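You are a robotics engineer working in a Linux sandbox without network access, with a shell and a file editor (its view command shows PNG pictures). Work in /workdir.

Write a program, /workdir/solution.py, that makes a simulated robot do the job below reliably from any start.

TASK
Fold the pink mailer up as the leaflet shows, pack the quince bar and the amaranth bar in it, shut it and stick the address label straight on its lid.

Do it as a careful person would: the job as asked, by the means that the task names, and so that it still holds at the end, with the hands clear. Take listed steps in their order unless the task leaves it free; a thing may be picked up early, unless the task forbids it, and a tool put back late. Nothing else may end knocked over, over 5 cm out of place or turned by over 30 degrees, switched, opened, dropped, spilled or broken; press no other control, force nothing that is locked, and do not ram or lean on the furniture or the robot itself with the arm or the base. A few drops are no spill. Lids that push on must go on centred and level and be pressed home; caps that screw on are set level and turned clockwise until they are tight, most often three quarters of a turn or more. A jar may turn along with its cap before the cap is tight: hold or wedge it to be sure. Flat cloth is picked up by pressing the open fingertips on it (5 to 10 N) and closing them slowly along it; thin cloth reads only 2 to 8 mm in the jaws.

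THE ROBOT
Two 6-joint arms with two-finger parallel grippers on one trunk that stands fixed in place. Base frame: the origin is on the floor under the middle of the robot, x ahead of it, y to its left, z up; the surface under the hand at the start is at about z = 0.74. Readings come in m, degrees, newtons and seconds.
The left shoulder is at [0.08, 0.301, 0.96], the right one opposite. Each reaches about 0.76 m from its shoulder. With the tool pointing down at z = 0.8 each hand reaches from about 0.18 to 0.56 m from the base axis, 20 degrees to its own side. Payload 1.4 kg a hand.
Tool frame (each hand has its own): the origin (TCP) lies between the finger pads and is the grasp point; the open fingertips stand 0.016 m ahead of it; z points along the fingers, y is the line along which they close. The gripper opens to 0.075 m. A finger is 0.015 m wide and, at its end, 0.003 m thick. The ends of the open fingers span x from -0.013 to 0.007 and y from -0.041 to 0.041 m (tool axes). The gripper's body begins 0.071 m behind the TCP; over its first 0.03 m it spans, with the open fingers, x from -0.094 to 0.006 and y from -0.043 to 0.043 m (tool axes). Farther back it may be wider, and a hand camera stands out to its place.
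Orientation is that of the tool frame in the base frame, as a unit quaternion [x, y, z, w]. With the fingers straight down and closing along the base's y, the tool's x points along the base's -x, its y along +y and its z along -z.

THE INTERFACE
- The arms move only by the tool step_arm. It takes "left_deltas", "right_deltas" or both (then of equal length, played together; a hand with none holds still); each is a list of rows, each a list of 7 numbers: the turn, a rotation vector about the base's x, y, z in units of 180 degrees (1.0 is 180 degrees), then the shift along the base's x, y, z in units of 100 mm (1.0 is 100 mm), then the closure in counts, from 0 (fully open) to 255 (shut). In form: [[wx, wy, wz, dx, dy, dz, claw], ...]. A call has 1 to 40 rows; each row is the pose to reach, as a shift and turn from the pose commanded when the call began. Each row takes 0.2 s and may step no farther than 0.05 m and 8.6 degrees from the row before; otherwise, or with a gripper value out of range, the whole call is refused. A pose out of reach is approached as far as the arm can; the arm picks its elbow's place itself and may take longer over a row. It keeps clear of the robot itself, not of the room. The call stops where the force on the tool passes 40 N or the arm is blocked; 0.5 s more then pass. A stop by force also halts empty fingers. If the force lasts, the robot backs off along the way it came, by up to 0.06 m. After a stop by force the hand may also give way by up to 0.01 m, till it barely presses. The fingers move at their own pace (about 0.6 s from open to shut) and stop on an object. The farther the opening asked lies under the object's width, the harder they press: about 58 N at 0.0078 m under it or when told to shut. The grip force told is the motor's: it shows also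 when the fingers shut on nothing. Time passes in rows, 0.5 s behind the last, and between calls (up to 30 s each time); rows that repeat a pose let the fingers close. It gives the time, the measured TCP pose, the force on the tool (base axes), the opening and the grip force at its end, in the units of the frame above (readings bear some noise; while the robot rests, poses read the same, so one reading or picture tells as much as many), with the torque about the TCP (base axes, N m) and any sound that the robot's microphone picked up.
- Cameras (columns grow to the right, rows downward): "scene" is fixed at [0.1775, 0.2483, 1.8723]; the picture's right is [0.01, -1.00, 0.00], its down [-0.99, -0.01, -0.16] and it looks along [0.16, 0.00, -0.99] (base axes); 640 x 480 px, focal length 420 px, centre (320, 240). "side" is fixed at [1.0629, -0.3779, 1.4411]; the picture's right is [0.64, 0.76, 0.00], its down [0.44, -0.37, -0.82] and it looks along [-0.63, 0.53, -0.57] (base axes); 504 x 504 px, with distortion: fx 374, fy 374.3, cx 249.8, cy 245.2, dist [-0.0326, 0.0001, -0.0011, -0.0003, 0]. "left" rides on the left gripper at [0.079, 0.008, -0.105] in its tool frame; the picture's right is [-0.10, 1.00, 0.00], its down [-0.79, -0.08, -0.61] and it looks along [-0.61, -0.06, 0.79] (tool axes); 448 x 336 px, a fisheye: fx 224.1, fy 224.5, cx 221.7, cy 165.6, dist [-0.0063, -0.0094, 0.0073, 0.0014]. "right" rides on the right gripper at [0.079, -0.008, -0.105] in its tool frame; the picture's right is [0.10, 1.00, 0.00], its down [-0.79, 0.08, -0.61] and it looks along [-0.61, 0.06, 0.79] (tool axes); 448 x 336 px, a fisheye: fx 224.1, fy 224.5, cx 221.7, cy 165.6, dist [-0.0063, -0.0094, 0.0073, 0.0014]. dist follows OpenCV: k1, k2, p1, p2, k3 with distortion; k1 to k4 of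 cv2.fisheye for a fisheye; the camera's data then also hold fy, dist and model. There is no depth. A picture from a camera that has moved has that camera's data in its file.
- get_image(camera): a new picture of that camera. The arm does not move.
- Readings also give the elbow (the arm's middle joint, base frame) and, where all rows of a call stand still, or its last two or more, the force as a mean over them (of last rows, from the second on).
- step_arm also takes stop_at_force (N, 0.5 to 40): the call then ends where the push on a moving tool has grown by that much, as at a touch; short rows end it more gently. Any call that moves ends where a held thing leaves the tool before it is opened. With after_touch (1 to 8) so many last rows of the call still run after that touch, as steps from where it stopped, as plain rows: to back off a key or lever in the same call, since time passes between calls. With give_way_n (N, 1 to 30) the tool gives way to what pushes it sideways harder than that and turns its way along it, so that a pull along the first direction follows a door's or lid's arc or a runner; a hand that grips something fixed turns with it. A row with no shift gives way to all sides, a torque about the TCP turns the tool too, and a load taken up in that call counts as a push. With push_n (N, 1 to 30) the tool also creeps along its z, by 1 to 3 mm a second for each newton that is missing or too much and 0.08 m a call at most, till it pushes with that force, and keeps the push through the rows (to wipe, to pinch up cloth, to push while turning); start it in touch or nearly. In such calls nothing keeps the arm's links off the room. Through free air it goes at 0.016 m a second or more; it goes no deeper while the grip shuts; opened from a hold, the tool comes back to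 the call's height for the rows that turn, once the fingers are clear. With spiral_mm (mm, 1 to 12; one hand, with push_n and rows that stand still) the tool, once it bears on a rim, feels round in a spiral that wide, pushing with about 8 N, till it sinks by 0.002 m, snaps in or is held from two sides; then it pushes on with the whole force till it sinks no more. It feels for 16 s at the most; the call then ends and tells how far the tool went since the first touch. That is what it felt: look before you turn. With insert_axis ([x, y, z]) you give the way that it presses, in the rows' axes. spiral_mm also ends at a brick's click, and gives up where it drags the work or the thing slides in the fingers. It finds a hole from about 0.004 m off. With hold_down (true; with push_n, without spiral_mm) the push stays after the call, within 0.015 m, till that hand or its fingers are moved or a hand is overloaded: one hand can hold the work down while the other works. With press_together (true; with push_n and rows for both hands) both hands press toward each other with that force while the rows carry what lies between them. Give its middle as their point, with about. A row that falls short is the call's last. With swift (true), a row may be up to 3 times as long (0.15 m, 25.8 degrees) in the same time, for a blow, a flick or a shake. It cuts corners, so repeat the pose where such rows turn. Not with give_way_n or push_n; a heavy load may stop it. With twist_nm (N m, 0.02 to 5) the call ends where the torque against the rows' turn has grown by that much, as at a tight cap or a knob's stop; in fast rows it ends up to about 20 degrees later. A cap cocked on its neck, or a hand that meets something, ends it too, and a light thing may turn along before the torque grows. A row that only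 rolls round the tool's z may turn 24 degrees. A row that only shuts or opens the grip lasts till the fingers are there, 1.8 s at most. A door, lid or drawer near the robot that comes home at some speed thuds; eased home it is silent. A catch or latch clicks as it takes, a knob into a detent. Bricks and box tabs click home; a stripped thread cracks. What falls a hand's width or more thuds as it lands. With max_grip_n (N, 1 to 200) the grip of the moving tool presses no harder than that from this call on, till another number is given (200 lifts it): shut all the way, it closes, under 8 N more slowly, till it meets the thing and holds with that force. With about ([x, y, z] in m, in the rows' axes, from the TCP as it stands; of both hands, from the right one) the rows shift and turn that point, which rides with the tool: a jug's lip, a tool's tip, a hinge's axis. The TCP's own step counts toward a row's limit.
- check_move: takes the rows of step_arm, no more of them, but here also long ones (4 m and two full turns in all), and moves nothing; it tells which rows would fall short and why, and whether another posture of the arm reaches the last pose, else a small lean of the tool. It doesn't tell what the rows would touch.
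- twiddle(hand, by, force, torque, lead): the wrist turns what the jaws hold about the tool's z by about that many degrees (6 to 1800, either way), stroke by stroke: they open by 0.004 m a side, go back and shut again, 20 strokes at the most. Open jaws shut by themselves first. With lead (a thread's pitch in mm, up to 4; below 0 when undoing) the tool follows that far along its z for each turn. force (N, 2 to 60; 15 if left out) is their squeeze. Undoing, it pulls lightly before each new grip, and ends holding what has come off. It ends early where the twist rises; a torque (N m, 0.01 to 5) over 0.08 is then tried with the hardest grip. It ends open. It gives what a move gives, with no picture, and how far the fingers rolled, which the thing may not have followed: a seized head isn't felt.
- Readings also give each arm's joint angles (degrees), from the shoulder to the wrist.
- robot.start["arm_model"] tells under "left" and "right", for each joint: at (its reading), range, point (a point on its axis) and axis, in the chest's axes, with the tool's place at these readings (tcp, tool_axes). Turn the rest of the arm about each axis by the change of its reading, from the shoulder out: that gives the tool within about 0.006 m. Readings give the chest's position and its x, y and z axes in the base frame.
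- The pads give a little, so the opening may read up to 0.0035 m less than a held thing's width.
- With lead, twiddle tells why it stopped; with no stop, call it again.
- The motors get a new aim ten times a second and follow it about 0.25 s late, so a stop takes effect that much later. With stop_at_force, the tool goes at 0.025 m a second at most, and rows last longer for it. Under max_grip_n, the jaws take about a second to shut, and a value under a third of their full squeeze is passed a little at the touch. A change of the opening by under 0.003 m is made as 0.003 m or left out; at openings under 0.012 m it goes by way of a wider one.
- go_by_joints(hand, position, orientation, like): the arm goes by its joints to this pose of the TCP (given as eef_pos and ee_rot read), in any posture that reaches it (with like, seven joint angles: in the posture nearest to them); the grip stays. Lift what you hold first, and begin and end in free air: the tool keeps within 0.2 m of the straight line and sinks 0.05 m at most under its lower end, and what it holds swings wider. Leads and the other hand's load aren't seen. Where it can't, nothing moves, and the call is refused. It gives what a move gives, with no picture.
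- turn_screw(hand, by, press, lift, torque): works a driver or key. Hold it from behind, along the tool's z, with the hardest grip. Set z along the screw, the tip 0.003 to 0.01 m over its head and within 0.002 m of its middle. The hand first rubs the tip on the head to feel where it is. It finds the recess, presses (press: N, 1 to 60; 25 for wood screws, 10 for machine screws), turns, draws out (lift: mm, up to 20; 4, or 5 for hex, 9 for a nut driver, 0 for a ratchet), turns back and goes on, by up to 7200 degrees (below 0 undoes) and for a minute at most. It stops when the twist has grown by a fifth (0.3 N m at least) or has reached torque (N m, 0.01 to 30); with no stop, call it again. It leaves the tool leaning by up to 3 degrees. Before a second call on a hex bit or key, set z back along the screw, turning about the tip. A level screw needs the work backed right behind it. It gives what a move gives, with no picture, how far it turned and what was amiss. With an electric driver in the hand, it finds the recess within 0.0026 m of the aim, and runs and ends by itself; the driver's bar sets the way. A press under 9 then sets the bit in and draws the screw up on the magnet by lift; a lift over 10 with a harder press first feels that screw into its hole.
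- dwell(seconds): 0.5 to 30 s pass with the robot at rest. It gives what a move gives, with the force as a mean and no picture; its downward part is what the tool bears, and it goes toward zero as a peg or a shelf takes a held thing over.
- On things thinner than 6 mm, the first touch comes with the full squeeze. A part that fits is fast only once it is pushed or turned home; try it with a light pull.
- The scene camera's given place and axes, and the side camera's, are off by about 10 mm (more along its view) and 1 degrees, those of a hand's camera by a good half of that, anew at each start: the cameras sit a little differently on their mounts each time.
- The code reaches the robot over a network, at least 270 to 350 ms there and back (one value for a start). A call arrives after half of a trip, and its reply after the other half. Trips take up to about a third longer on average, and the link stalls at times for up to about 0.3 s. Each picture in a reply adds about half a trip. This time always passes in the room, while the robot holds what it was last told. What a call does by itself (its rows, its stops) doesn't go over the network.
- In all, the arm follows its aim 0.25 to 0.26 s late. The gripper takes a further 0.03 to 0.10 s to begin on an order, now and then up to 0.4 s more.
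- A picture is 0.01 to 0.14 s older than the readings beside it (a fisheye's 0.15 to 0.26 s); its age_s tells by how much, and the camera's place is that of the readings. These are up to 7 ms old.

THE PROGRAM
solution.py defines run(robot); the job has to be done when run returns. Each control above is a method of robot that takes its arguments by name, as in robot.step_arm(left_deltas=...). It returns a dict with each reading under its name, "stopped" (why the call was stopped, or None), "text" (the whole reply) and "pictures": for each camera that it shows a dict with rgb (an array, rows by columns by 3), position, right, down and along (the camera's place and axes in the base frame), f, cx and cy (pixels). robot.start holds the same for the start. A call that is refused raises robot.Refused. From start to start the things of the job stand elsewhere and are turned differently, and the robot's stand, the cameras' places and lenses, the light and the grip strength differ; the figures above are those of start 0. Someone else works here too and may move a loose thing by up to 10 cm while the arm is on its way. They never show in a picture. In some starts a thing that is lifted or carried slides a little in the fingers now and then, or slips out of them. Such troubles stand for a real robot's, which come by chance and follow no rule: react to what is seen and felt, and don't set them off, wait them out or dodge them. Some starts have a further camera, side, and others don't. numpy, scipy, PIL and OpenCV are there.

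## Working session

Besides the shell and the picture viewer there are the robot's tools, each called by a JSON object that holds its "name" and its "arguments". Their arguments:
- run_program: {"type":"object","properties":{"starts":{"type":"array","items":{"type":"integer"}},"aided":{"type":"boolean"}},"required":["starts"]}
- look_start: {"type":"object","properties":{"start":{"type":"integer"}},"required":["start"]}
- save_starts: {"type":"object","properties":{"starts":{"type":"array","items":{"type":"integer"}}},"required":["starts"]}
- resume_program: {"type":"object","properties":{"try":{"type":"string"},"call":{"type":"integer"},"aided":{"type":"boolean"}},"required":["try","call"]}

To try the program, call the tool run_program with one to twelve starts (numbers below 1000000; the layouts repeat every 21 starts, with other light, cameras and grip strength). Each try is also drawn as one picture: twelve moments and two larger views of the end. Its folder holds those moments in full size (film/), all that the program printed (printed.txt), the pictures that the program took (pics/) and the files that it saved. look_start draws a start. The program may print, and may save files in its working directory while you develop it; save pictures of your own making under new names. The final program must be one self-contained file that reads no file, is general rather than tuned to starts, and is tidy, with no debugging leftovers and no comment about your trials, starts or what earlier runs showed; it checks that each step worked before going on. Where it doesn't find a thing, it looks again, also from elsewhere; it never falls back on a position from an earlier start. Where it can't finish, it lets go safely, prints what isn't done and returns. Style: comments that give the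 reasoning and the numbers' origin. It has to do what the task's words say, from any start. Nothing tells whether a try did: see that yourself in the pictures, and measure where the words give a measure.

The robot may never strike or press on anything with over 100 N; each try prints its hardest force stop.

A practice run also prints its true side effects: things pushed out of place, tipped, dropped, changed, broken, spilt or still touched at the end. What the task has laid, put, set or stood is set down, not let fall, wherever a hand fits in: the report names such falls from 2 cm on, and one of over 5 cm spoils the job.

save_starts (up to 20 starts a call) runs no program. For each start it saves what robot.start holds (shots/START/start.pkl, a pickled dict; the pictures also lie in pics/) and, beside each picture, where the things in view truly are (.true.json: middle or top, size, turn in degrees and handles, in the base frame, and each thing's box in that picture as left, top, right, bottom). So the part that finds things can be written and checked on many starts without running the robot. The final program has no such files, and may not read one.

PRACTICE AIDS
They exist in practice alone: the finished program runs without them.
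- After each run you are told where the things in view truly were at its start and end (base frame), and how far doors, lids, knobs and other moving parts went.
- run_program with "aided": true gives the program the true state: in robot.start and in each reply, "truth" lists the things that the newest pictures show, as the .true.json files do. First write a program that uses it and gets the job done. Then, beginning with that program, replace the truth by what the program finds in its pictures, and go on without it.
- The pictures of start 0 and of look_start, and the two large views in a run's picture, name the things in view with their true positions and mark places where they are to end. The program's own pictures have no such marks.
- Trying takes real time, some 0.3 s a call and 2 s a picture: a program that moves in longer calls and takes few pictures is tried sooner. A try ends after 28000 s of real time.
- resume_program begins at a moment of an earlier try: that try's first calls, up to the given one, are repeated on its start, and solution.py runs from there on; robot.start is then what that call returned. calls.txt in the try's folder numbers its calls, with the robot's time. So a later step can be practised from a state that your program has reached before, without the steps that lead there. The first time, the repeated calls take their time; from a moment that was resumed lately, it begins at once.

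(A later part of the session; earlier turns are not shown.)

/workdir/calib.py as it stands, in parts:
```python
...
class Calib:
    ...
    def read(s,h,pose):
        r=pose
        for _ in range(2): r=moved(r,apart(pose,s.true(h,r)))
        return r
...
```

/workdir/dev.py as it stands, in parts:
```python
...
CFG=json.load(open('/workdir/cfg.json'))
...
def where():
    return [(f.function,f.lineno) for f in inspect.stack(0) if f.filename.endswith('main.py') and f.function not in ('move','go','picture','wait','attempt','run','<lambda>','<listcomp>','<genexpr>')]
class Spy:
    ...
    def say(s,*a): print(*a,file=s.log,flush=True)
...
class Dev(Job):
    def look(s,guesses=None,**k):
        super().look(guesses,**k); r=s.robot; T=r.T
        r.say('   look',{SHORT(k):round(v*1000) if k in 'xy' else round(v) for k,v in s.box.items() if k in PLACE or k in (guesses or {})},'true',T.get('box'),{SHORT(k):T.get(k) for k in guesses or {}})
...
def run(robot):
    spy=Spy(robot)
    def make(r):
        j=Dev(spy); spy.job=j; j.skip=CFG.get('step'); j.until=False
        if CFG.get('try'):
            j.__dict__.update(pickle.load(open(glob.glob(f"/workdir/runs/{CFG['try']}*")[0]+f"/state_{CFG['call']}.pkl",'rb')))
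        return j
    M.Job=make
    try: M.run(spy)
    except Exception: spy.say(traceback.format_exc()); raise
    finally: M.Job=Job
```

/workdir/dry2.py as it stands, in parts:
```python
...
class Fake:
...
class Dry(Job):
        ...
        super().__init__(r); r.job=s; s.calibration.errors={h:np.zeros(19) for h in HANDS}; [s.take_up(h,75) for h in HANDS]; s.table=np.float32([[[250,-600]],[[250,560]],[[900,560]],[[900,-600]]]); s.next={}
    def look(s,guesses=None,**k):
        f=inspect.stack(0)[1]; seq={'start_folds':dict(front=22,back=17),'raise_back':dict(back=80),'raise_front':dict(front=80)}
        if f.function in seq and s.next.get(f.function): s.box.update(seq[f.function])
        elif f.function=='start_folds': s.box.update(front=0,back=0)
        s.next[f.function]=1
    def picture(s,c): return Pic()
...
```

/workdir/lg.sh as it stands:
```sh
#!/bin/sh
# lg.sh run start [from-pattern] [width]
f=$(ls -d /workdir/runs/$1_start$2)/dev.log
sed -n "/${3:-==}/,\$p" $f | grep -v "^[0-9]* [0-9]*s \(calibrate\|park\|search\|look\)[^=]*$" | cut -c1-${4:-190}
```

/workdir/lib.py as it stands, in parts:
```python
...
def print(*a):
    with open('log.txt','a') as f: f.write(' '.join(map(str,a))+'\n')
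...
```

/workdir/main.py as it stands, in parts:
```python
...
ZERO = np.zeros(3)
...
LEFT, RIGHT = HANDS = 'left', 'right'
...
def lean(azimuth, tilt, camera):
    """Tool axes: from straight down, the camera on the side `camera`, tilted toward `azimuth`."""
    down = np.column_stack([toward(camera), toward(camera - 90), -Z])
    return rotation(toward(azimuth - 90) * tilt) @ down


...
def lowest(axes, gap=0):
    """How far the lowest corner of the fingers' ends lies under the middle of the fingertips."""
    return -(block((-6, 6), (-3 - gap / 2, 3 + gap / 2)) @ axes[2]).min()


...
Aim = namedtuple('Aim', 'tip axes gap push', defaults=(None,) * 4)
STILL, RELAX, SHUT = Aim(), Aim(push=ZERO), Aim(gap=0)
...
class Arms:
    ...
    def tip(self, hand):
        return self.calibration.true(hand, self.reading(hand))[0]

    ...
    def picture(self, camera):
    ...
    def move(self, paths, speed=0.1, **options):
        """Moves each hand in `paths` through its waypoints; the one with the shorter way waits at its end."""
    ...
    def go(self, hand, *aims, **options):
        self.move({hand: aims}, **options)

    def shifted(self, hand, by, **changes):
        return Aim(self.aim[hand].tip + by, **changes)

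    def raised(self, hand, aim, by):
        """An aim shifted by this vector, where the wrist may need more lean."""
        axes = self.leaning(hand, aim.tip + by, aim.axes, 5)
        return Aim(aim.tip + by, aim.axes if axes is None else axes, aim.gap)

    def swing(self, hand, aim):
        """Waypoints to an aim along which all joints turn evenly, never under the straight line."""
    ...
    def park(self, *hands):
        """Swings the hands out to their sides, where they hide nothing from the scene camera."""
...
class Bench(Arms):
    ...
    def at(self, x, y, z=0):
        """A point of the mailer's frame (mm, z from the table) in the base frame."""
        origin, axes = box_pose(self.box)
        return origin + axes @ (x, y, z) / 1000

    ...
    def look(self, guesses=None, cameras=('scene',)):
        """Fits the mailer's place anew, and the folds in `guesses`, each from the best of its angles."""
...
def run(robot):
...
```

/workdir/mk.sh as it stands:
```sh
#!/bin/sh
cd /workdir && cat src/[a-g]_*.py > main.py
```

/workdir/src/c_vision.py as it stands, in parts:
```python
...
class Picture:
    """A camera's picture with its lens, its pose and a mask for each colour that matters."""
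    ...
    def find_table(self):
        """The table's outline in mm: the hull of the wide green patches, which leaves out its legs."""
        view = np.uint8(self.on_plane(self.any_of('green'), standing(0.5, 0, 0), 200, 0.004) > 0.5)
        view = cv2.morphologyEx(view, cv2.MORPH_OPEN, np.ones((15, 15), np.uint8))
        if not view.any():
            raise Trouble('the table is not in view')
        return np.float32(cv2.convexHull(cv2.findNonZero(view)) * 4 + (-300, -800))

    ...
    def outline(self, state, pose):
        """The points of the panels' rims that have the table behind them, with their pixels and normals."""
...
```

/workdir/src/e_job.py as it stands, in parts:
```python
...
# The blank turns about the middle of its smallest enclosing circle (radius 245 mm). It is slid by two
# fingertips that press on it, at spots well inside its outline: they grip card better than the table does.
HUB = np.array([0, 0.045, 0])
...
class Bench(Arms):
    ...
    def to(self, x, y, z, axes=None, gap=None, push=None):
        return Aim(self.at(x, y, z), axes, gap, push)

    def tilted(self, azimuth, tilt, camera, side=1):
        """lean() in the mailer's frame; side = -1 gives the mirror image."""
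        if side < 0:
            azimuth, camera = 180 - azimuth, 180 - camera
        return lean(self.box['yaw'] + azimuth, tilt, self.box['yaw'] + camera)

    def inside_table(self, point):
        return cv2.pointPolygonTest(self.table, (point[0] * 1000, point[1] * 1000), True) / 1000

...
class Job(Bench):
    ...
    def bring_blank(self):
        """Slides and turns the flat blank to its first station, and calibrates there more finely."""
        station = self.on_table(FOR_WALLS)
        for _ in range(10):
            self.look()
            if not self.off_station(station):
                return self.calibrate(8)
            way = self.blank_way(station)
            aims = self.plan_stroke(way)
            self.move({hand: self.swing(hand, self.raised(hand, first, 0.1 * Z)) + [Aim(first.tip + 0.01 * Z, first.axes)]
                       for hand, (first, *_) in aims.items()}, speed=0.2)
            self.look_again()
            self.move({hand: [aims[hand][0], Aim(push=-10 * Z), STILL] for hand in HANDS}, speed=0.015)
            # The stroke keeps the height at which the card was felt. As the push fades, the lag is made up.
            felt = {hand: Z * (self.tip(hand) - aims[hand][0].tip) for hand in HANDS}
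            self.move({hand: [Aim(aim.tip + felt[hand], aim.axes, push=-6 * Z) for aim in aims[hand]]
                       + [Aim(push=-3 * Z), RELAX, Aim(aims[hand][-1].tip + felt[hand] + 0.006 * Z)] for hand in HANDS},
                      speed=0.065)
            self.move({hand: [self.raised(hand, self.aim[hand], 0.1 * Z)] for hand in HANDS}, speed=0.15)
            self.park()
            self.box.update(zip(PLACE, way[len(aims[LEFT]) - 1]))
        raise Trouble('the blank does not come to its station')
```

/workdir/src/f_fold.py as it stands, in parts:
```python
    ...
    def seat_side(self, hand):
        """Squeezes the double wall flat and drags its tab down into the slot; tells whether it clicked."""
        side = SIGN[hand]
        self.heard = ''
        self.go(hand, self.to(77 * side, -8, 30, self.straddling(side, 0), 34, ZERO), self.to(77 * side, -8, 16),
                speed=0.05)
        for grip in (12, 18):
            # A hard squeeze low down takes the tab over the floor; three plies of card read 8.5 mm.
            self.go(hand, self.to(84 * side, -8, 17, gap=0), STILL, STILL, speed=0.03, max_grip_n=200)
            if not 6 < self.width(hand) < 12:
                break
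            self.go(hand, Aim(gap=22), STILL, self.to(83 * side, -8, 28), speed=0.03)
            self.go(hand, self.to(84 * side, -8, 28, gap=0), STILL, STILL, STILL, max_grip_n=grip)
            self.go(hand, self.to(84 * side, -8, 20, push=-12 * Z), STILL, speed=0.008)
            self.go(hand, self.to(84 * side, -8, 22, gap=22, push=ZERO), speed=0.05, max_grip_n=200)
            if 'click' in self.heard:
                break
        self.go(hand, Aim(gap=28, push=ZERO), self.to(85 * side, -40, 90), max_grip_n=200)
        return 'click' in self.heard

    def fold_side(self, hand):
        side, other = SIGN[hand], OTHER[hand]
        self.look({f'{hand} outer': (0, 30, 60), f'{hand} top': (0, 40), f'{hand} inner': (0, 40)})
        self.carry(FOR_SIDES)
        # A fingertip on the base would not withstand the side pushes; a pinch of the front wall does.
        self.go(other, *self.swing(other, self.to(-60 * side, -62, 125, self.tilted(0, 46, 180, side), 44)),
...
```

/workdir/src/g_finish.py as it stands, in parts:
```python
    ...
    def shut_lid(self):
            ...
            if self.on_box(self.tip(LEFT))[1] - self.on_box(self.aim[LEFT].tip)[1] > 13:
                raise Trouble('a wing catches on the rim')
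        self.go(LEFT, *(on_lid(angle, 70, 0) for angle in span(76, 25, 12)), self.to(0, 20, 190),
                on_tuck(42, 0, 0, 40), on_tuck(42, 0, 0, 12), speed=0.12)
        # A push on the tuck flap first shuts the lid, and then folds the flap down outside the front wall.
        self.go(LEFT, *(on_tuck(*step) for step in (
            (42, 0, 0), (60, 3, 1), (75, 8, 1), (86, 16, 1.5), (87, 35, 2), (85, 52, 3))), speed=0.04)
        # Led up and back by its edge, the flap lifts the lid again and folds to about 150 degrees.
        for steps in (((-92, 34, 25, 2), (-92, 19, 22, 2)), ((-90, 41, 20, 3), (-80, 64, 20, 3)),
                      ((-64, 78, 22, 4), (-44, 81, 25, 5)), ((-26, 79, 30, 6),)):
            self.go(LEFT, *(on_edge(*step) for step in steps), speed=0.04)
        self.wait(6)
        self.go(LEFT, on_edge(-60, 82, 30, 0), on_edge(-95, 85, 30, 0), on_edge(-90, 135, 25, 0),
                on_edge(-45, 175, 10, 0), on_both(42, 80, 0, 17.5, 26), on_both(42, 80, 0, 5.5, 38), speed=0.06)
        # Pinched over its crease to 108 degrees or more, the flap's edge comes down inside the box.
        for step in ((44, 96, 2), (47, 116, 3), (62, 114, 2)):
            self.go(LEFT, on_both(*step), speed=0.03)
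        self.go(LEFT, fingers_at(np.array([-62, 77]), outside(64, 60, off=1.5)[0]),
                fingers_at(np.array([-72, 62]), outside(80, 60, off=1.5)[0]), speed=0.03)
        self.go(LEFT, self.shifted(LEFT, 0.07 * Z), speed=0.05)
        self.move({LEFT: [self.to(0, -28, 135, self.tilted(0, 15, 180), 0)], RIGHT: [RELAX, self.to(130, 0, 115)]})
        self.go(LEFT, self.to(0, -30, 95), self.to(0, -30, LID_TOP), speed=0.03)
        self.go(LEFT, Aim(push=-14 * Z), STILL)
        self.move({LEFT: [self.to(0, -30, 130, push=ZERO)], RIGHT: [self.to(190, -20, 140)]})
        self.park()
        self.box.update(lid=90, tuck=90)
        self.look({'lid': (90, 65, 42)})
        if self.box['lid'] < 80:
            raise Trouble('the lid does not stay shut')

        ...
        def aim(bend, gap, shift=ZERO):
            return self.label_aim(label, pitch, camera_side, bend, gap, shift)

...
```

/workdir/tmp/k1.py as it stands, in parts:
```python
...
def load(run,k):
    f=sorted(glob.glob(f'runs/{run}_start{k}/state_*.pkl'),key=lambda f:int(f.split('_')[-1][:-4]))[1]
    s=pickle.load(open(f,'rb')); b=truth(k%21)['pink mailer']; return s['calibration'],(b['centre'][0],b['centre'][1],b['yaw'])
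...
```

View /workdir/runs/079_start13/film.png

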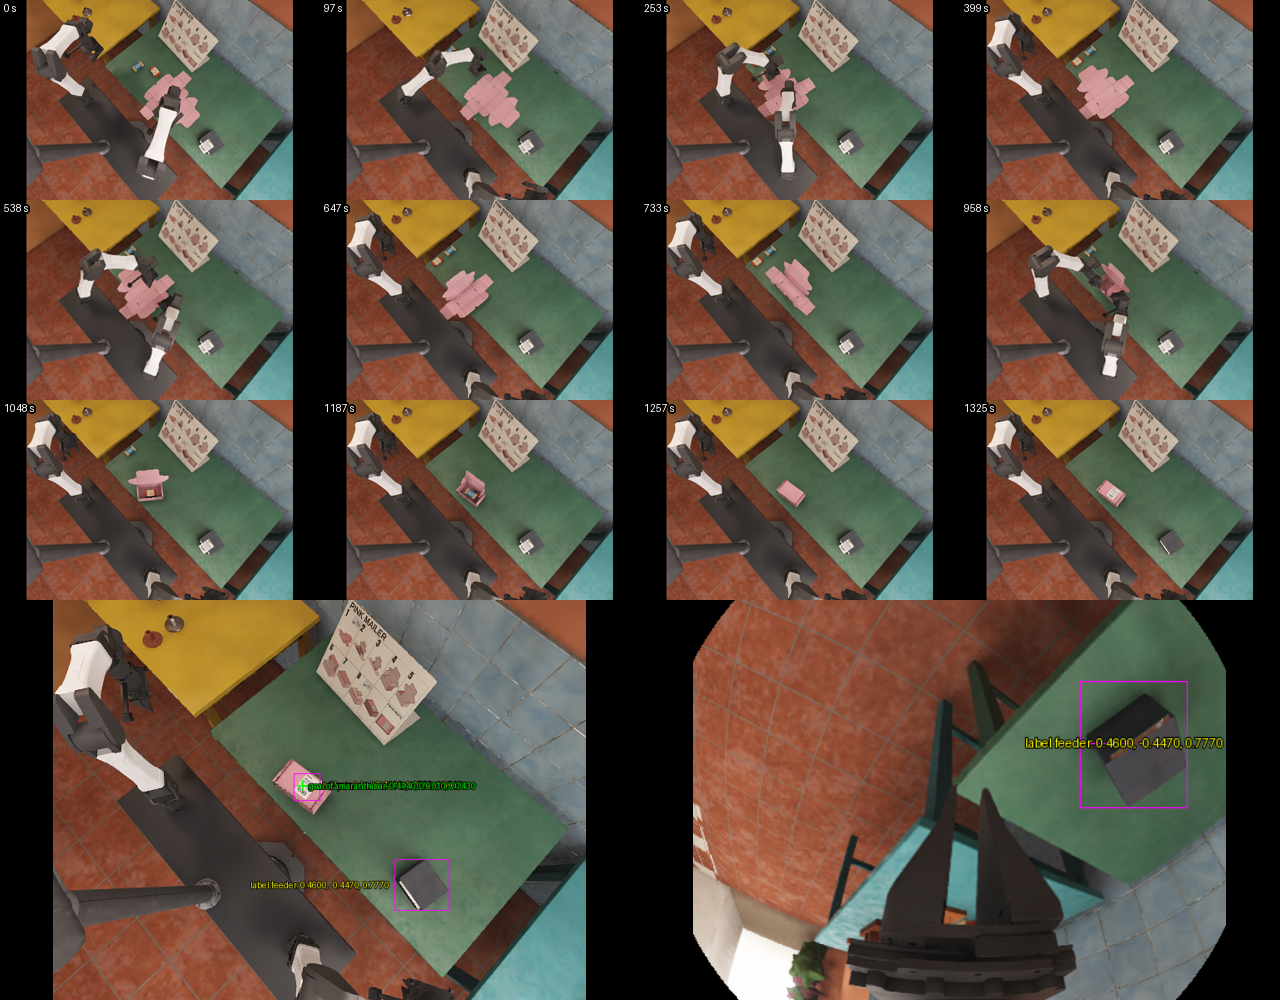

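```bash
cd /workdir; ./lg.sh 079 13 "== bring" 130 | sed '/== start/q' | grep "look\|box=\|TROUBLE" | head -24; ./lg.sh 079 4 "== shut" 170 | head -50
```

```text
   look {'x': 493, 'y': -9, 'yaw': -180} true (492, -5, -180) {}
   look {'x': 493, 'y': -9, 'yaw': -180} true (492, -5, -180) {}
58 132s bring_blank:1114 L[157,-216,7]w0f4 R[-14,1,14]w0f12 box=(384,134,-143)
59 134s bring_blank:1117 L[160,-217,105]w0f5 R[-34,-13,110]w0f11 box=(390,138,-142)
   look {'x': 393, 'y': 133, 'yaw': -142} true (390, 138, -142) {}
   look {'x': 393, 'y': 134, 'yaw': -142} true (390, 138, -142) {}
65 156s bring_blank:1114 L[-29,-125,8]w0f4 R[6,97,7]w0f5 box=(353,129,-106)
   look {'x': 356, 'y': 125, 'yaw': -106} true (353, 129, -106) {}
   look {'x': 356, 'y': 125, 'yaw': -106} true (353, 129, -106) {}
72 177s bring_blank:1114 L[-77,-44,8]w0f5 R[111,128,8]w0f6 box=(350,106,-79)
   look {'x': 352, 'y': 101, 'yaw': -79} true (350, 106, -79) {}
   look {'x': 352, 'y': 102, 'yaw': -79} true (350, 106, -79) {}
79 200s bring_blank:1114 L[-177,23,7]w0f3 R[80,137,13]w0f9 box=(355,81,-21)
   look {'x': 357, 'y': 77, 'yaw': -21} true (355, 81, -21) {}
   look {'x': 358, 'y': 77, 'yaw': -21} true (355, 81, -21) {}
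86 221s bring_blank:1114 L[-81,163,8]w0f2 R[77,-68,8]w0f1 box=(368,78,-14)
   look {'x': 370, 'y': 73, 'yaw': -14} true (368, 78, -14) {}
   look {'x': 370, 'y': 74, 'yaw': -14} true (368, 78, -14) {}
93 240s bring_blank:1114 L[-74,171,8]w0f2 R[32,-80,8]w0f2 box=(368,79,-12)
   look {'x': 370, 'y': 75, 'yaw': -12} true (368, 79, -12) {}
   look {'x': 370, 'y': 75, 'yaw': -12} true (368, 79, -12) {}
100 259s bring_blank:1114 L[-67,174,8]w0f3 R[8,-87,8]w0f1 box=(368,80,-10)
   look {'x': 370, 'y': 76, 'yaw': -10} true (368, 80, -10) {}
   look {'x': 370, 'y': 76, 'yaw': -10} true (368, 80, -10) {}
== shut the lid (call 345)
   look {'x': 398, 'y': 68, 'yaw': -80, 'lid': 0} true (395, 67, -80) {'lid': -2}
347 1009s shut_lid:1542 L[28,85,161]w0f3 R[84,-2,80]w0f4 
348 1011s shut_lid:1545 R[84,-5,67]w0f20 RI=85 RT=94
349 1014s shut_lid:1548 L[29,12,128]w0f7 lid=36
350 1016s shut_lid:1548 L[28,-7,91]w0f6 lid=72
351 1022s shut_lid:1551 L[28,-40,190]w0f1 lid=37
352 1027s shut_lid:1554 L[26,-81,46]w0f14 lid=86 tuck=52
353 1029s shut_lid:1559 L[30,-75,43]w0f4 STOP stopped in row 4 (left hand): the force on the tool passed its limit at 45 N (the readings are from after the stop); the com
   TROUBLE stopped in row 4 (left hand): the force on the tool passed its limit at 45 N (the readings are from after the stop); the commanded pose is now the measured one
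   BACK OFF
354 1031s back_off:922 L[30,-77,42]w12f4 R[78,1,76]w12f5 box=(416,70,-80) quince=(412,69,753,-80) amaranth=(412,69,772,-79) RW=91 tuck=43
355 1035s back_off:928 L[-91,-78,142]w12f2 lid=83 tuck=27
356 1038s back_off:928 R[203,-38,137]w12f3 lid=52
358 1045s settle:761<back_off 
359 1046s settle:761<back_off 
   look {'x': 413, 'y': 70, 'yaw': -77, 'lid': 56} true (416, 69, -81) {'lid': 52}
361 1054s shut_lid:1542 L[28,84,160]w0f4 R[84,-1,80]w0f4 
362 1057s shut_lid:1545 R[84,-5,67]w0f18 
363 1060s shut_lid:1548 L[25,5,123]w0f3 
364 1061s shut_lid:1548 L[26,-8,88]w0f2 lid=77
365 1067s shut_lid:1551 L[28,-40,190]w0f4 lid=52
366 1073s shut_lid:1554 L[26,-86,42]w0f6 lid=86 tuck=47
367 1075s shut_lid:1559 L[29,-79,31]w0f31 tuck=60
368 1077s shut_lid:1559 L[31,-82,63]w0f5 lid=70
369 1079s shut_lid:1559 L[33,-38,88]w0f4 lid=41 tuck=107
370 1081s shut_lid:1559 L[34,-16,90]w0f3 lid=34 tuck=125
371 1088s shut_lid:1560 
372 1093s shut_lid:1561 L[27,-17,124]w65f1 lid=44 tuck=74
373 1094s shut_lid:1565 L[27,-14,113]w56f4 lid=53 tuck=87
374 1096s shut_lid:1565 L[27,-12,108]w45f4 lid=56 tuck=106
375 1098s shut_lid:1565 L[28,-18,89]w45f3 lid=70
376 1099s shut_lid:1566 L[30,-36,75]w68f5 lid=80 tuck=98
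377 1102s shut_lid:1568 L[27,-39,141]w68f1 
378 1105s shut_lid:1569 L[0,-29,135]w0f3 R[130,0,114]w0f1 
379 1108s shut_lid:1570 L[-1,-31,73]w0f3 lid=90 tuck=90 LI=89
380 1110s shut_lid:1571 L[-2,-33,67]w0f14 
381 1112s shut_lid:1572 L[0,-30,129]w0f3 R[190,-19,140]w0f3 
   look {'x': 419, 'y': 71, 'yaw': -81, 'lid': 67} true (416, 70, -81) {'lid': 92}
   TROUBLE the lid does not stay shut [] 1577
   BACK OFF
384 1120s back_off:922 L[-503,-140,209]w12f2 R[577,-308,210]w12f2 
385 1121s back_off:928 L[-503,-140,209]w12f2 
386 1122s back_off:928 R[577,-308,210]w12f1 
387 1123s settle:761<back_off 
388 1124s settle:761<back_off 
```

```bash
cd /workdir && for k in 4 2; do ./lg.sh 079 $k "== bring" 130 | sed '/== start/q' | grep ":1114\|TROUBLE\|calibrated" ; done; ./lg.sh 079 13 "== bring" 130 | sed -n '3,8p'; ./lg.sh 079 13 "== bring" 130 | sed '/== start/q' | grep -A3 -B3 "^93 "; ./lg.sh 079 2 "== shut" 150 | grep -A3 "1572\|look"
```

```text
58 135s bring_blank:1114 L[42,-187,8]w0f3 R[69,89,3]w0f8 box=(408,91,71)
65 159s bring_blank:1114 L[148,25,8]w0f1 R[-110,54,4]w0f8 box=(391,86,18)
72 180s bring_blank:1114 L[2,179,10]w0f5 R[-100,-72,5]w0f2 box=(392,82,10)
79 199s bring_blank:1114 L[-45,185,9]w0f2 R[-90,-81,6]w0f2 box=(389,83,7)
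86 218s bring_blank:1114 L[-53,181,9]w0f3 R[-82,-86,6]w0f7 box=(387,82,6)
93 236s bring_blank:1114 L[-54,180,10]w0f4 R[-78,-88,6]w0f2 
100 256s bring_blank:1114 L[-55,181,9]w0f2 R[-76,-89,6]w0f2 
   calibrated [388.5, 83.9, 4.6] true (386, 82, 5) views 28
58 132s bring_blank:1114 L[-300,61,5]w0f1 R[20,75,8]w0f2 box=(398,69,-8)
65 151s bring_blank:1114 L[-107,176,6]w0f1 R[-65,-90,7]w0f2 box=(388,74,-6)
72 170s bring_blank:1114 L[-90,177,6]w0f3 R[-60,-91,8]w0f3 box=(386,75,-6)
79 188s bring_blank:1114 L[-86,177,6]w0f3 R[-59,-90,8]w0f2 
86 206s bring_blank:1114 L[-84,177,7]w0f4 R[-59,-90,8]w0f2 box=(384,76,-5)
93 225s bring_blank:1114 L[-80,177,7]w0f3 R[-59,-91,8]w0f4 
100 243s bring_blank:1114 L[-79,177,7]w0f4 R[-57,-90,8]w0f1 box=(382,77,-4)
   calibrated [379.1, 74.7, -4.4] true (382, 77, -4) views 28
55 120s bring_blank:1108 L[-66,-46,18]w0f3 R[66,201,14]w0f1 
   look {'x': 493, 'y': -9, 'yaw': -180} true (492, -5, -180) {}
57 124s bring_blank:1111 L[-64,-47,3]w0f15 R[66,201,2]w0f13 
58 132s bring_blank:1114 L[157,-216,7]w0f4 R[-14,1,14]w0f12 box=(384,134,-143)
59 134s bring_blank:1117 L[160,-217,105]w0f5 R[-34,-13,110]w0f11 box=(390,138,-142)
   look {'x': 393, 'y': 133, 'yaw': -142} true (390, 138, -142) {}
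90 234s bring_blank:1108 L[-46,178,15]w0f1 R[-2,-92,15]w0f2 
   look {'x': 370, 'y': 74, 'yaw': -14} true (368, 78, -14) {}
92 237s bring_blank:1111 L[-44,177,2]w0f13 R[-2,-93,3]w0f14 
93 240s bring_blank:1114 L[-74,171,8]w0f2 R[32,-80,8]w0f2 box=(368,79,-12)
94 242s bring_blank:1117 L[-74,171,109]w0f3 R[34,-81,109]w0f9 
   look {'x': 370, 'y': 75, 'yaw': -12} true (368, 79, -12) {}
97 253s bring_blank:1108 L[-46,177,13]w0f1 R[-22,-92,13]w0f2 
   look {'x': 398, 'y': 70, 'yaw': -80, 'lid': 0} true (400, 72, -80) {'lid': -1}
356 1013s shut_lid:1542 L[27,83,160]w0f1 R[84,-1,82]w0f3 
357 1016s shut_lid:1545 R[84,-5,66]w0f20 RT=95 RI=84
358 1018s shut_lid:1548 L[30,13,128]w0f6 back=91 lid=34
--
376 1070s shut_lid:1572 L[0,-29,130]w0f2 R[188,-17,140]w0f3 
   look {'x': 397, 'y': 70, 'yaw': -80, 'lid': 66} true (400, 72, -80) {'lid': 91}
   TROUBLE the lid does not stay shut [] 1577
   BACK OFF
379 1078s back_off:922 L[-502,-112,210]w12f3 R[576,-294,209]w12f2 
--
   look {'x': 397, 'y': 70, 'yaw': -80, 'lid': 98} true (400, 72, -80) {'lid': 91}
385 1090s shut_lid:1542 L[28,85,160]w0f4 R[85,-1,80]w0f3 
386 1092s shut_lid:1545 R[86,-5,66]w0f19 
387 1095s shut_lid:1548 L[27,5,123]w0f3 
--
405 1146s shut_lid:1572 L[0,-30,131]w0f2 R[191,-18,141]w0f3 
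   look {'x': 397, 'y': 70, 'yaw': -81, 'lid': 82} true (400, 73, -80) {'lid': 91}
== stick the label on (call 407)
   found the label [451.0, -297.0, -33.0, 97.0]
   look {'x': 397, 'y': 70, 'yaw': -81} true (400, 73, -80) {}
410 1159s peel_label:1619<stick_label R[320,-10,142]w52f2 
411 1159s peel_label:1620<stick_label right 
412 1162s peel_label:1632<stick_label R[353,-33,83]w52f2 
```

```bash
cd /workdir && python - <<'E'
p='dev.py'; s=open(p).read()
s=s.replace("    try: M.run(spy)\n","    try:\n        if CFG.get('exp'):\n            import importlib, exp; importlib.reload(exp); getattr(exp,CFG['exp'])(make(spy))\n        else: M.run(spy)\n")
open(p,'w').write(s)
E
cat > exp.py <<'E'
from main import *
def drag(j):
    r=j.robot; j.look(); p0=j.at(0,30,3)
    def box(): j.picture('scene'); return np.array(r.T['box'][:3],float)
    for name,axes,gap,N in [('vert',lean(0,0,180),0,6),('vert12',lean(0,0,180),0,12),('y+8',lean(0,8,180),0,6),('y+20',lean(0,20,180),0,6),('y-12',lean(0,-12,180),0,6),('x12',lean(-90,12,180),0,6),('open',lean(0,0,180),40,6),('open y+15',lean(0,15,180),40,6)]:
        out=[]
        for d in (1,-1):
            p=j.at(0,45,3)+Z*lowest(axes,gap); b0=box()
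            j.go(LEFT,*j.swing(LEFT,Aim(p+.03*Z,axes,gap)),Aim(p+.008*Z),speed=.2); j.go(LEFT,Aim(p),Aim(push=-N*Z),STILL,speed=.015)
            j.go(LEFT,Aim(p+d*.04*Y),Aim(push=-3*Z),RELAX,Aim(p+d*.04*Y+.006*Z),speed=.06); j.go(LEFT,j.shifted(LEFT,.03*Z)); b1=box(); out.append((b1-b0).tolist())
            j.box['x']+=(b1-b0)[0]/1000; j.box['y']+=(b1-b0)[1]/1000; j.box['yaw']+=(b1-b0)[2]
        r.say('EXP',name,out)
E
ls runs/079_start2/*.pkl | tr '\n' ' '; grep "==" runs/079_start2/dev.log | tr '\n' ' '
```

```text
runs/079_start2/state_0.pkl runs/079_start2/state_142.pkl runs/079_start2/state_171.pkl runs/079_start2/state_183.pkl runs/079_start2/state_194.pkl runs/079_start2/state_238.pkl runs/079_start2/state_266.pkl runs/079_start2/state_29.pkl runs/079_start2/state_294.pkl runs/079_start2/state_313.pkl runs/079_start2/state_325.pkl runs/079_start2/state_343.pkl runs/079_start2/state_354.pkl runs/079_start2/state_407.pkl runs/079_start2/state_53.pkl == find the blank (call 0) == set the bars aside (call 29) == bring the blank within reach (call 53) == start the folds (call 142) == raise the back wall (call 171) == raise the front wall (call 183) == fold the ears (call 194) == fold the left side wall (call 238) == fold the right side wall (call 266) == pack the quince bar (call 294) == pack the amaranth bar (call 313) == fold the right wing (call 325) == fold the left wing (call 343) == shut the lid (call 354) == stick the label on (call 407) 
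```

```bash
cd /workdir && echo '{"try":"079_start2","call":142,"exp":"drag"}' > cfg.json
```

```text
(no output)
```

{"name": "resume_program", "arguments": {"try": "079_start2", "call": 142, "aided": true}}

```text
start 2: the program ran to its end; ended at 458 s after 97 calls; force stops 0; side effects: none; picture: runs/080_start2/film.png
truly, at the start (base frame, m): pink mailer middle [0.375, -0.019, 0.741], turned -68.0 degrees; quince bar middle [0.354, 0.323, 0.75], turned 17.0 degrees; pink mailer inside top [0.378, -0.018, 0.743], turned -68.0 degrees; amaranth bar middle [0.543, 0.259, 0.749], turned -116.0 degrees; address label middle [0.458, -0.297, 0.815], turned -123.0 degrees; pink mailer front wall middle [0.296, -0.051, 0.741], turned to 0.0 degrees (shut 90.0, open 0.0); pink mailer right front ear middle [0.337, -0.15, 0.741], turned to -0.0 degrees (shut 90.0, open 0.0); pink mailer left inner wall middle [0.301, 0.163, 0.741], turned to -0.0 degrees (shut 90.0, open 0.0); pink mailer left wall top middle [0.315, 0.129, 0.741], turned to -0.0 degrees (shut 90.0, open 0.0); pink mailer right outer wall middle [0.421, -0.133, 0.741], turned to -0.0 degrees (shut 90.0, open 0.0); pink mailer left outer wall middle [0.329, 0.094, 0.741], turned to -0.0 degrees (shut 90.0, open 0.0); pink mailer right wall top middle [0.435, -0.167, 0.741], turned to -0.0 degrees (shut 90.0, open 0.0); pink mailer left back ear middle [0.412, 0.112, 0.741], turned to 0.0 degrees (shut 90.0, open 0.0); pink mailer left front ear middle [0.256, 0.049, 0.741], turned to -0.0 degrees (shut 90.0, open 0.0); pink mailer right inner wall middle [0.448, -0.201, 0.741], turned to -0.0 degrees (shut 90.0, open 0.0); pink mailer right back ear middle [0.493, -0.088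, 0.741], turned to 0.0 degrees (shut 90.0, open 0.0)
truly, at the end (base frame, m): pink mailer middle [0.371, 0.1, 0.742], turned -4.0 degrees; quince bar middle [0.541, 0.47, 0.75], turned 1.0 degrees; pink mailer inside top [0.371, 0.104, 0.743], turned -4.0 degrees; amaranth bar middle [0.409, 0.47, 0.749], turned -179.0 degrees; address label middle [0.458, -0.297, 0.815], turned -123.0 degrees; pink mailer back wall middle [0.376, 0.186, 0.742], turned to 0.1 degrees (shut 90.0, open 0.0); pink mailer front wall middle [0.365, 0.015, 0.742], turned to 0.1 degrees (shut 90.0, open 0.0); pink mailer right back ear middle [0.483, 0.177, 0.742], turned to 0.4 degrees (shut 90.0, open 0.0); pink mailer left back ear middle [0.269, 0.191, 0.742], turned to 0.4 degrees (shut 90.0, open 0.0); pink mailer right outer wall middle [0.493, 0.092, 0.742], turned to 0.0 degrees (shut 90.0, open 0.0); pink mailer left outer wall middle [0.248, 0.108, 0.742], turned to 0.1 degrees (shut 90.0, open 0.0); pink mailer lid middle [0.382, 0.269, 0.742], turned to -0.1 degrees (shut 90.0, open 0.0); pink mailer right front ear middle [0.473, 0.01, 0.742], turned to 0.2 degrees (shut 90.0, open 0.0); pink mailer left front ear middle [0.258, 0.023, 0.742], turned to 0.3 degrees (shut 90.0, open 0.0); pink mailer right wall top middle [0.53, 0.09, 0.742], turned to 0.0 degrees (shut 90.0, open 0.0); pink mailer left wall top middle [0.211, 0.111, 0.742], turned to -0.0 degrees (shut 90.0, open 0.0)
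truly, parts that move: pink mailer front wall turns from 90 (shut) to 0 (open) degrees: 0 at the start, 0 to 0.1 on the way, 0.1 at the end; pink mailer right front ear turns from 90 (shut) to 0 (open) degrees: -0 at the start, -0 to 0.2 on the way, 0.2 at the end; pink mailer left inner wall turns from 90 (shut) to 0 (open) degrees: -0 at the start, -0 to -0 on the way, 0 at the end; pink mailer left wall top turns from 90 (shut) to 0 (open) degrees: -0 at the start, -0 to -0 on the way, -0 at the end; pink mailer right outer wall turns from 90 (shut) to 0 (open) degrees: -0 at the start, -0 to 0.1 on the way, 0 at the end; pink mailer left outer wall turns from 90 (shut) to 0 (open) degrees: -0 at the start, -0 to 0.1 on the way, 0.1 at the end; pink mailer right wall top turns from 90 (shut) to 0 (open) degrees: -0 at the start, -0 to -0 on the way, 0 at the end; pink mailer left back ear turns from 90 (shut) to 0 (open) degrees: 0 at the start, 0 to 0.4 on the way, 0.4 at the end
```

```bash
cd /workdir && d=$(ls -d runs/* | tail -1); echo $d; grep "EXP\|Error\|STOP" $d/dev.log; tail -3 $d/dev.log
```

```text
runs/080_start2
EXP vert [[0.0, 19.0, 1.0], [-2.0, -18.0, -1.0]]
EXP vert12 [[1.0, 19.0, 1.0], [-3.0, -17.0, -1.0]]
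EXP y+8 [[0.0, 22.0, 1.0], [-1.0, -16.0, -1.0]]
EXP y+20 [[1.0, 21.0, 0.0], [1.0, -16.0, 0.0]]
EXP y-12 [[-2.0, 22.0, 1.0], [-3.0, -20.0, -1.0]]
EXP x12 [[-1.0, 19.0, 1.0], [-2.0, -21.0, -1.0]]
EXP open [[0.0, 21.0, 1.0], [-2.0, -16.0, -1.0]]
EXP open y+15 [[2.0, 18.0, 0.0], [0.0, -14.0, 0.0]]
238 457s  L[4,7,40]w40f2 
239 457s  scene 
EXP open y+15 [[2.0, 18.0, 0.0], [0.0, -14.0, 0.0]]
```

```bash
cd /workdir && for k in 13 2; do ./lg.sh 079 $k "== shut" 120 | grep ":155[49]\|:1561\|:156[56]" | cut -d' ' -f4- | head -11 | tr '\n' '|'; echo; done; ./lg.sh 079 13 "== raise the back" 135 | sed '/== pack the q/q' | grep -v "get_image\|park" | cut -d' ' -f3- | sed 's/<[a-z_]*//' | grep "=\|HEARD\|look" | head -90
```

```text
L[29,-83,48]w0f10 lid=86 tuck=49|L[39,-85,30]w0f13 tuck=61|L[34,-81,66]w0f6 quince=(407,69,753,100) lid=65 tuck=70|L[33,-34,90]w0f3 lid=37 tuck=115|L[32,-14,91]w0f7 lid=30 tuck=131|L[28,-18,125]w65f4 lid=43 tuck=78|L[28,-16,113]w56f6 lid=51 tuck=97|L[27,-11,106]w45f1 lid=56 tuck=120|L[29,-19,88]w45f4 lid=67|L[31,-32,76]w67f3 lid=75 tuck=102|
L[29,-83,47]w0f12 lid=86 tuck=51|L[37,-88,24]w0f5 tuck=57|L[34,-81,67]w0f5 back=88 lid=65 tuck=70|L[33,-37,89]w0f3 lid=39 tuck=114|L[33,-15,89]w0f5 lid=33 tuck=132|L[29,-17,124]w66f2 lid=43 tuck=78|L[28,-15,113]w56f3 lid=51 tuck=95|L[27,-11,107]w45f3 lid=56 tuck=120|L[29,-20,90]w45f3 lid=67 tuck=117|L[31,-35,77]w68f3 lid=75 tuck=102|L[24,-86,42]w0f3 |
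 look {'x': 372, 'y': 79, 'yaw': -5, 'base': 19, 'front': 23, 'back': 18} true (374, 84, -5, 'tilt20') {'base': None, 'front': 22, 'b
raise_back:1249 L[0,298,29]w0f3 R[-39,-38,14]w0f4 box=(375,82,-4,'tilt1')
pin:1138 R[-45,-36,0]w0f21 box=(375,82,-4) RO=0
raise_back:1254 L[-1,76,50]w0f5 back=68
raise_back:1259 L[0,19,41]w0f6 lid=-3 back=132
overfold:1149 L[-1,12,34]w0f19 RBE=-12 lid=-14 back=142 LBE=-12
overfold:1149 L[-1,10,30]w0f19 RBE=-23 lid=-18 back=145 LBE=-23
overfold:1149 L[-1,9,28]w0f20 RBE=-30 back=148 LBE=-30
overfold:1154 RBE=-38 lid=-21 LBE=-38
raise_back:1264 L[9,160,78]w0f4 box=(374,84,-3) lid=-13 back=144 tuck=-6 LBE=-25
raise_back:1266 L[-20,229,149]w0f0 R[-22,-130,119]w0f2 lid=-7 back=87 tuck=-1 LBE=-19
 look {'x': 372, 'y': 81, 'yaw': -3, 'base': 0, 'front': 22, 'back': 83} true (374, 84, -3) {'base': None, 'front': 22, 'back': 87}
 look {'x': 372, 'y': 81, 'yaw': -4, 'front': 22, 'back': 83} true (374, 84, -3) {'front': 22, 'back': 87}
raise_front:1279 L[-28,22,15]w0f2 R[41,-127,13]w0f2 RBE=-19 back=80
pin:1138 L[-29,24,2]w0f24 back=76
raise_front:1283 R[34,-24,37]w0f6 front=125
overfold:1149 R[33,-15,27]w0f16 RFE=-8 front=140 LFE=-8
overfold:1149 R[33,-14,25]w0f15 RFE=-18 front=144 LFE=-18
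overfold:1154 RFE=-23 LFE=-23
raise_front:1285 R[34,-130,119]w0f3 RFE=-10 front=86 LFE=-10
 look {'x': 371, 'y': 82, 'yaw': -3, 'front': 77, 'back': 71} true (373, 85, -3) {'front': 86, 'back': 76}
 look {'x': 371, 'y': 81, 'yaw': -3, 'front': 77, 'back': 71} true (373, 85, -3) {'front': 86, 'back': 76}
pinch:1164 R[20,-52,49]w3f4 box=(374,87,-3)
carry:1194 R[1,-30,50]w3f6 box=(407,100,-55)
 look {'x': 404, 'y': 96, 'yaw': -55} true (407, 100, -55) {}
carry:1194 R[-12,-35,50]w3f7 box=(427,110,-90,'tilt1')
carry:1196 R[50,-93,107]w36f7 box=(426,109,-90)
 look {'x': 424, 'y': 106, 'yaw': -90} true (426, 109, -90) {}
turn_in_ears:1320 R[62,-42,29]w0f4 RFE=151 front=67
turn_in_ears:1322 R[148,-40,59]w0f5 RFE=89
turn_in_ears:1320 R[57,46,30]w0f7 RW=-3 RBE=163 back=71
turn_in_ears:1322 R[147,23,60]w0f5 RBE=96
turn_in_ears:1320 L[-60,-43,31]w0f4 LFE=164
turn_in_ears:1322 L[-147,-45,64]w0f2 LFE=96
turn_in_ears:1320 L[-54,47,31]w0f5 back=62 LBE=156
turn_in_ears:1322 L[-146,24,63]w0f1 back=65 LBE=92
square_back:1333 L[-77,55,29]w0f9 lid=-10 back=92
square_back:1334 L[-185,41,85]w0f9 back=87
square_front:1342 L[-82,-58,40]w0f7 front=93
square_front:1343 L[-170,-85,75]w0f5 front=86
 look {'x': 424, 'y': 106, 'yaw': -90, 'LO': -4, 'LT': 4, 'LI': 4} true (426, 109, -89) {'LO': 0, 'LT': 0, 'LI': 0}
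pinch:1164 R[40,-54,47]w3f18 front=90
lift_side_flap:1376 L[-169,-32,63]w61f4 LT=38 LI=18
lift_side_flap:1379 L[-209,-30,61]w60f3 R[39,-55,48]w3f16 LT=16 LI=4
lift_side_flap:1382 L[-62,-31,105]w60f5 LO=60 LT=55 LI=16
lift_side_flap:1385 L[-194,-32,129]w60f4 LT=29 LI=7
roll_side:1400 L[-186,-13,48]w0f3 LO=30
roll_side:1402 L[-101,-14,65]w50f4 LO=90 LT=32
roll_side:1404 L[-72,-17,59]w68f4 LT=66 LI=15
roll_side:1406 L[-74,-18,41]w47f4 LT=98 LI=32
roll_side:1406 L[-82,-17,31]w32f4 LFE=92 LI=62
seat_side:1412 L[-74,-7,17]w35f2 LFE=89 LI=59
seat_side:1416 L[-85,-7,17]w8f3 LT=67 LI=113
seat_side:1419 L[-81,-7,27]w22f3 LT=73 LI=95
seat_side:1420 L[-85,-7,28]w9f1 LT=69 LI=111
seat_side:1421 L[-86,-8,19]w9f16 HEARD click LT=82 LI=98
seat_side:1422 L[-84,-8,21]w22f1 LBE=89
 look {'x': 426, 'y': 105, 'yaw': -90, 'RO': -3, 'RT': 10, 'RI': -2} true (426, 109, -89) {'RO': 0, 'RT': 0, 'RI': 0}
lift_side_flap:1376 R[173,-33,63]w60f5 RI=16 RT=29 RO=5
lift_side_flap:1378 RT=34
lift_side_flap:1379 L[-38,-54,48]w3f11 R[208,-31,58]w60f6 RI=2 RT=14 RO=0
lift_side_flap:1382 R[61,-29,108]w60f3 RI=13 RT=58 RO=58
lift_side_flap:1385 R[196,-30,130]w60f4 RI=5 RT=30
roll_side:1400 R[186,-13,49]w0f3 RO=29
roll_side:1402 R[100,-15,66]w50f2 RT=35 RO=87
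roll_side:1404 R[74,-18,56]w68f1 RI=13 RT=71 RO=90
roll_side:1406 R[77,-19,40]w46f5 RBE=93 RI=37 RT=98
roll_side:1406 R[84,-18,31]w32f4 RBE=90 RI=64
seat_side:1412 R[75,-7,18]w34f2 RI=59
seat_side:1416 R[85,-7,18]w8f4 RI=110 RT=70
seat_side:1421 R[87,-10,21]w9f25 RI=101 RT=79
seat_side:1422 R[85,-8,21]w22f2 HEARD click RI=98
```

```bash
cd /workdir && python - <<'E'
p='src/c_vision.py'; s=open(p).read()
s=s.replace('''"""The table's outline in mm: the hull of the wide green patches, which leaves out its legs."""''','''"""The table's corners in mm: the rectangle round the wide green patches, which leaves out its legs."""''')
s=s.replace("return np.float32(cv2.convexHull(cv2.findNonZero(view)) * 4 + (-300, -800))","return np.float32(cv2.boxPoints(cv2.minAreaRect(cv2.findNonZero(view))) * 4 + (-300, -800))")
open(p,'w').write(s)
p='src/e_job.py'; s=open(p).read()
s=s.replace("# fingertips that press on it, at spots well inside its outline: they grip card better than the table does.","# fingertips that press on it, at spots well inside its outline.")
old=s[s.index("            # The stroke keeps the height"):s.index("            self.move({hand: [self.raised(hand, self.aim[hand], 0.1 * Z)]")]
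new='''            strokes = {}
            for hand, stroke in aims.items():
                # The stroke keeps the height at which the card was felt. The card lags some 20 mm behind.
                felt, last = Z * (self.tip(hand) - stroke[0].tip), stroke[-1]
                onward = (last.tip - stroke[-5:][0].tip) * (1, 1, 0)
                onward *= 0.019 / max(np.linalg.norm(onward), 0.012)
                strokes[hand] = [Aim(aim.tip + felt, aim.axes, push=-6 * Z) for aim in stroke] + [
                    Aim(last.tip + felt + onward), RELAX, Aim(last.tip + felt + onward + 0.006 * Z)]
            self.move(strokes, speed=0.065)
'''
s=s.replace(old,new); open(p,'w').write(s)
p='src/f_fold.py'; s=open(p).read()
s=s.replace('''        self.go(hand, Aim(gap=28, push=ZERO), self.to(85 * side, -40, 90), max_grip_n=200)
        return 'click' in self.heard
''','''        self.go(hand, Aim(gap=28, push=ZERO), self.to(85 * side, -40, 90), max_grip_n=200)
        if 'click' not in self.heard:
            return False
        # The tab clicks 8 degrees short of square; a press on the wall's top takes it all the way down.
        self.go(hand, self.to(84 * side, -6, 84, gap=0), STILL)
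        self.go(hand, self.to(83 * side, -4, 72), Aim(push=-13 * Z), STILL, RELAX, self.to(85 * side, -10, 92), speed=0.03)
        return True
''')
open(p,'w').write(s)
p='src/g_finish.py'; s=open(p).read()
s=s.replace("for steps in (((-92, 34, 25, 2), (-92, 19, 22, 2)), ((-90, 41, 20, 3), (-80, 64, 20, 3)),","for steps in (((-96, 37, 25, 0), (-96, 19, 22, 0), (-92, 19, 22, 2)), ((-90, 41, 20, 3), (-80, 64, 20, 3)),")
s=s.replace('''        self.move({LEFT: [self.to(0, -30, 130, push=ZERO)], RIGHT: [self.to(190, -20, 140)]})
        self.park()
        self.box.update(lid=90, tuck=90)
        self.look({'lid': (90, 65, 42)})
        if self.box['lid'] < 80:
''','''        self.move({LEFT: [self.to(0, -30, 130, push=ZERO), self.to(-110, -30, 170)],
                   RIGHT: [self.to(190, 10, 130, self.tilted(180, 30, 270))]})
        self.park(LEFT)
        # From above, a lid that has sprung up looks much like a shut one; from the side it does not.
        self.box.update(tuck=90)
        self.look({'lid': (90, 70, 50)}, ('scene', RIGHT))
        self.park()
        if self.box['lid'] < 80:
''')
open(p,'w').write(s)
E
./mk.sh; sed -i 's/(f.function,f.lineno)/(f.function,f.lineno)/; s/def look(s,guesses=None,\*\*k):/def look(s,guesses=None,*k):/; s/super().look(guesses,\*\*k)/super().look(guesses,*k)/' dev.py; sed -i 's/def look(s,guesses=None,\*\*k):/def look(s,guesses=None,*k):/' dry2.py; sed -i "s/        s.next\[f.function\]=1/        elif f.function=='shut_lid' and k: s.box['lid']=90\n        s.next[f.function]=1/" dry2.py; python dry2.py | grep -v "wing[LR]\|tuck\|lid'"; cat > tmp/b4.py <<'E'
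import sys,pickle; sys.path.insert(0,'/workdir')
from dry2 import *
EDGE=[260,310,260,260,260,310,260,210,310,210,260,310,210,310,260,210,310,360,260,310,210]
j=Dry(Fake()); o=[]
for k in range(21):
    st=pickle.load(open(f'shots/{k}/start.pkl','rb')); j.table=Picture(st['pictures']['scene']).find_table(); o.append((round(500-1000*j.inside_table((.5,.1)))-EDGE[k],round(j.table[:,1].max())))
print(o)
E
python tmp/b4.py; echo '{"tries":3}' > cfg.json
```

```text
  raise_back:1253 {'l bars': (9, 14)} 37
  pin:1142 {'r table': (3, 7)} 8
  raise_back:1258 {'l bars': (5, 2)} 18
  pin:1142 {'l front': (-1, 6)} 8
  turn_in_ears:1322 {'r feeder': (10, (2, 0))} 6
  pin:1142 {'r fearR': (-1, 6)} 8
  fold_ears:1359 {'r front': (-1, 0)} 16
time 827.9999999999992
[(-4, 712), (10, 589), (-16, 584), (-20, 548), (0, 576), (6, 595), (-8, 612), (27, 546), (-22, 620), (-2, 648), (-16, 604), (-17, 634), (-6, 544), (-6, 480), (-16, 652), (-10, 600), (-27, 554), (28, 560), (-2, 551), (4, 611), (-6, 544)]
```

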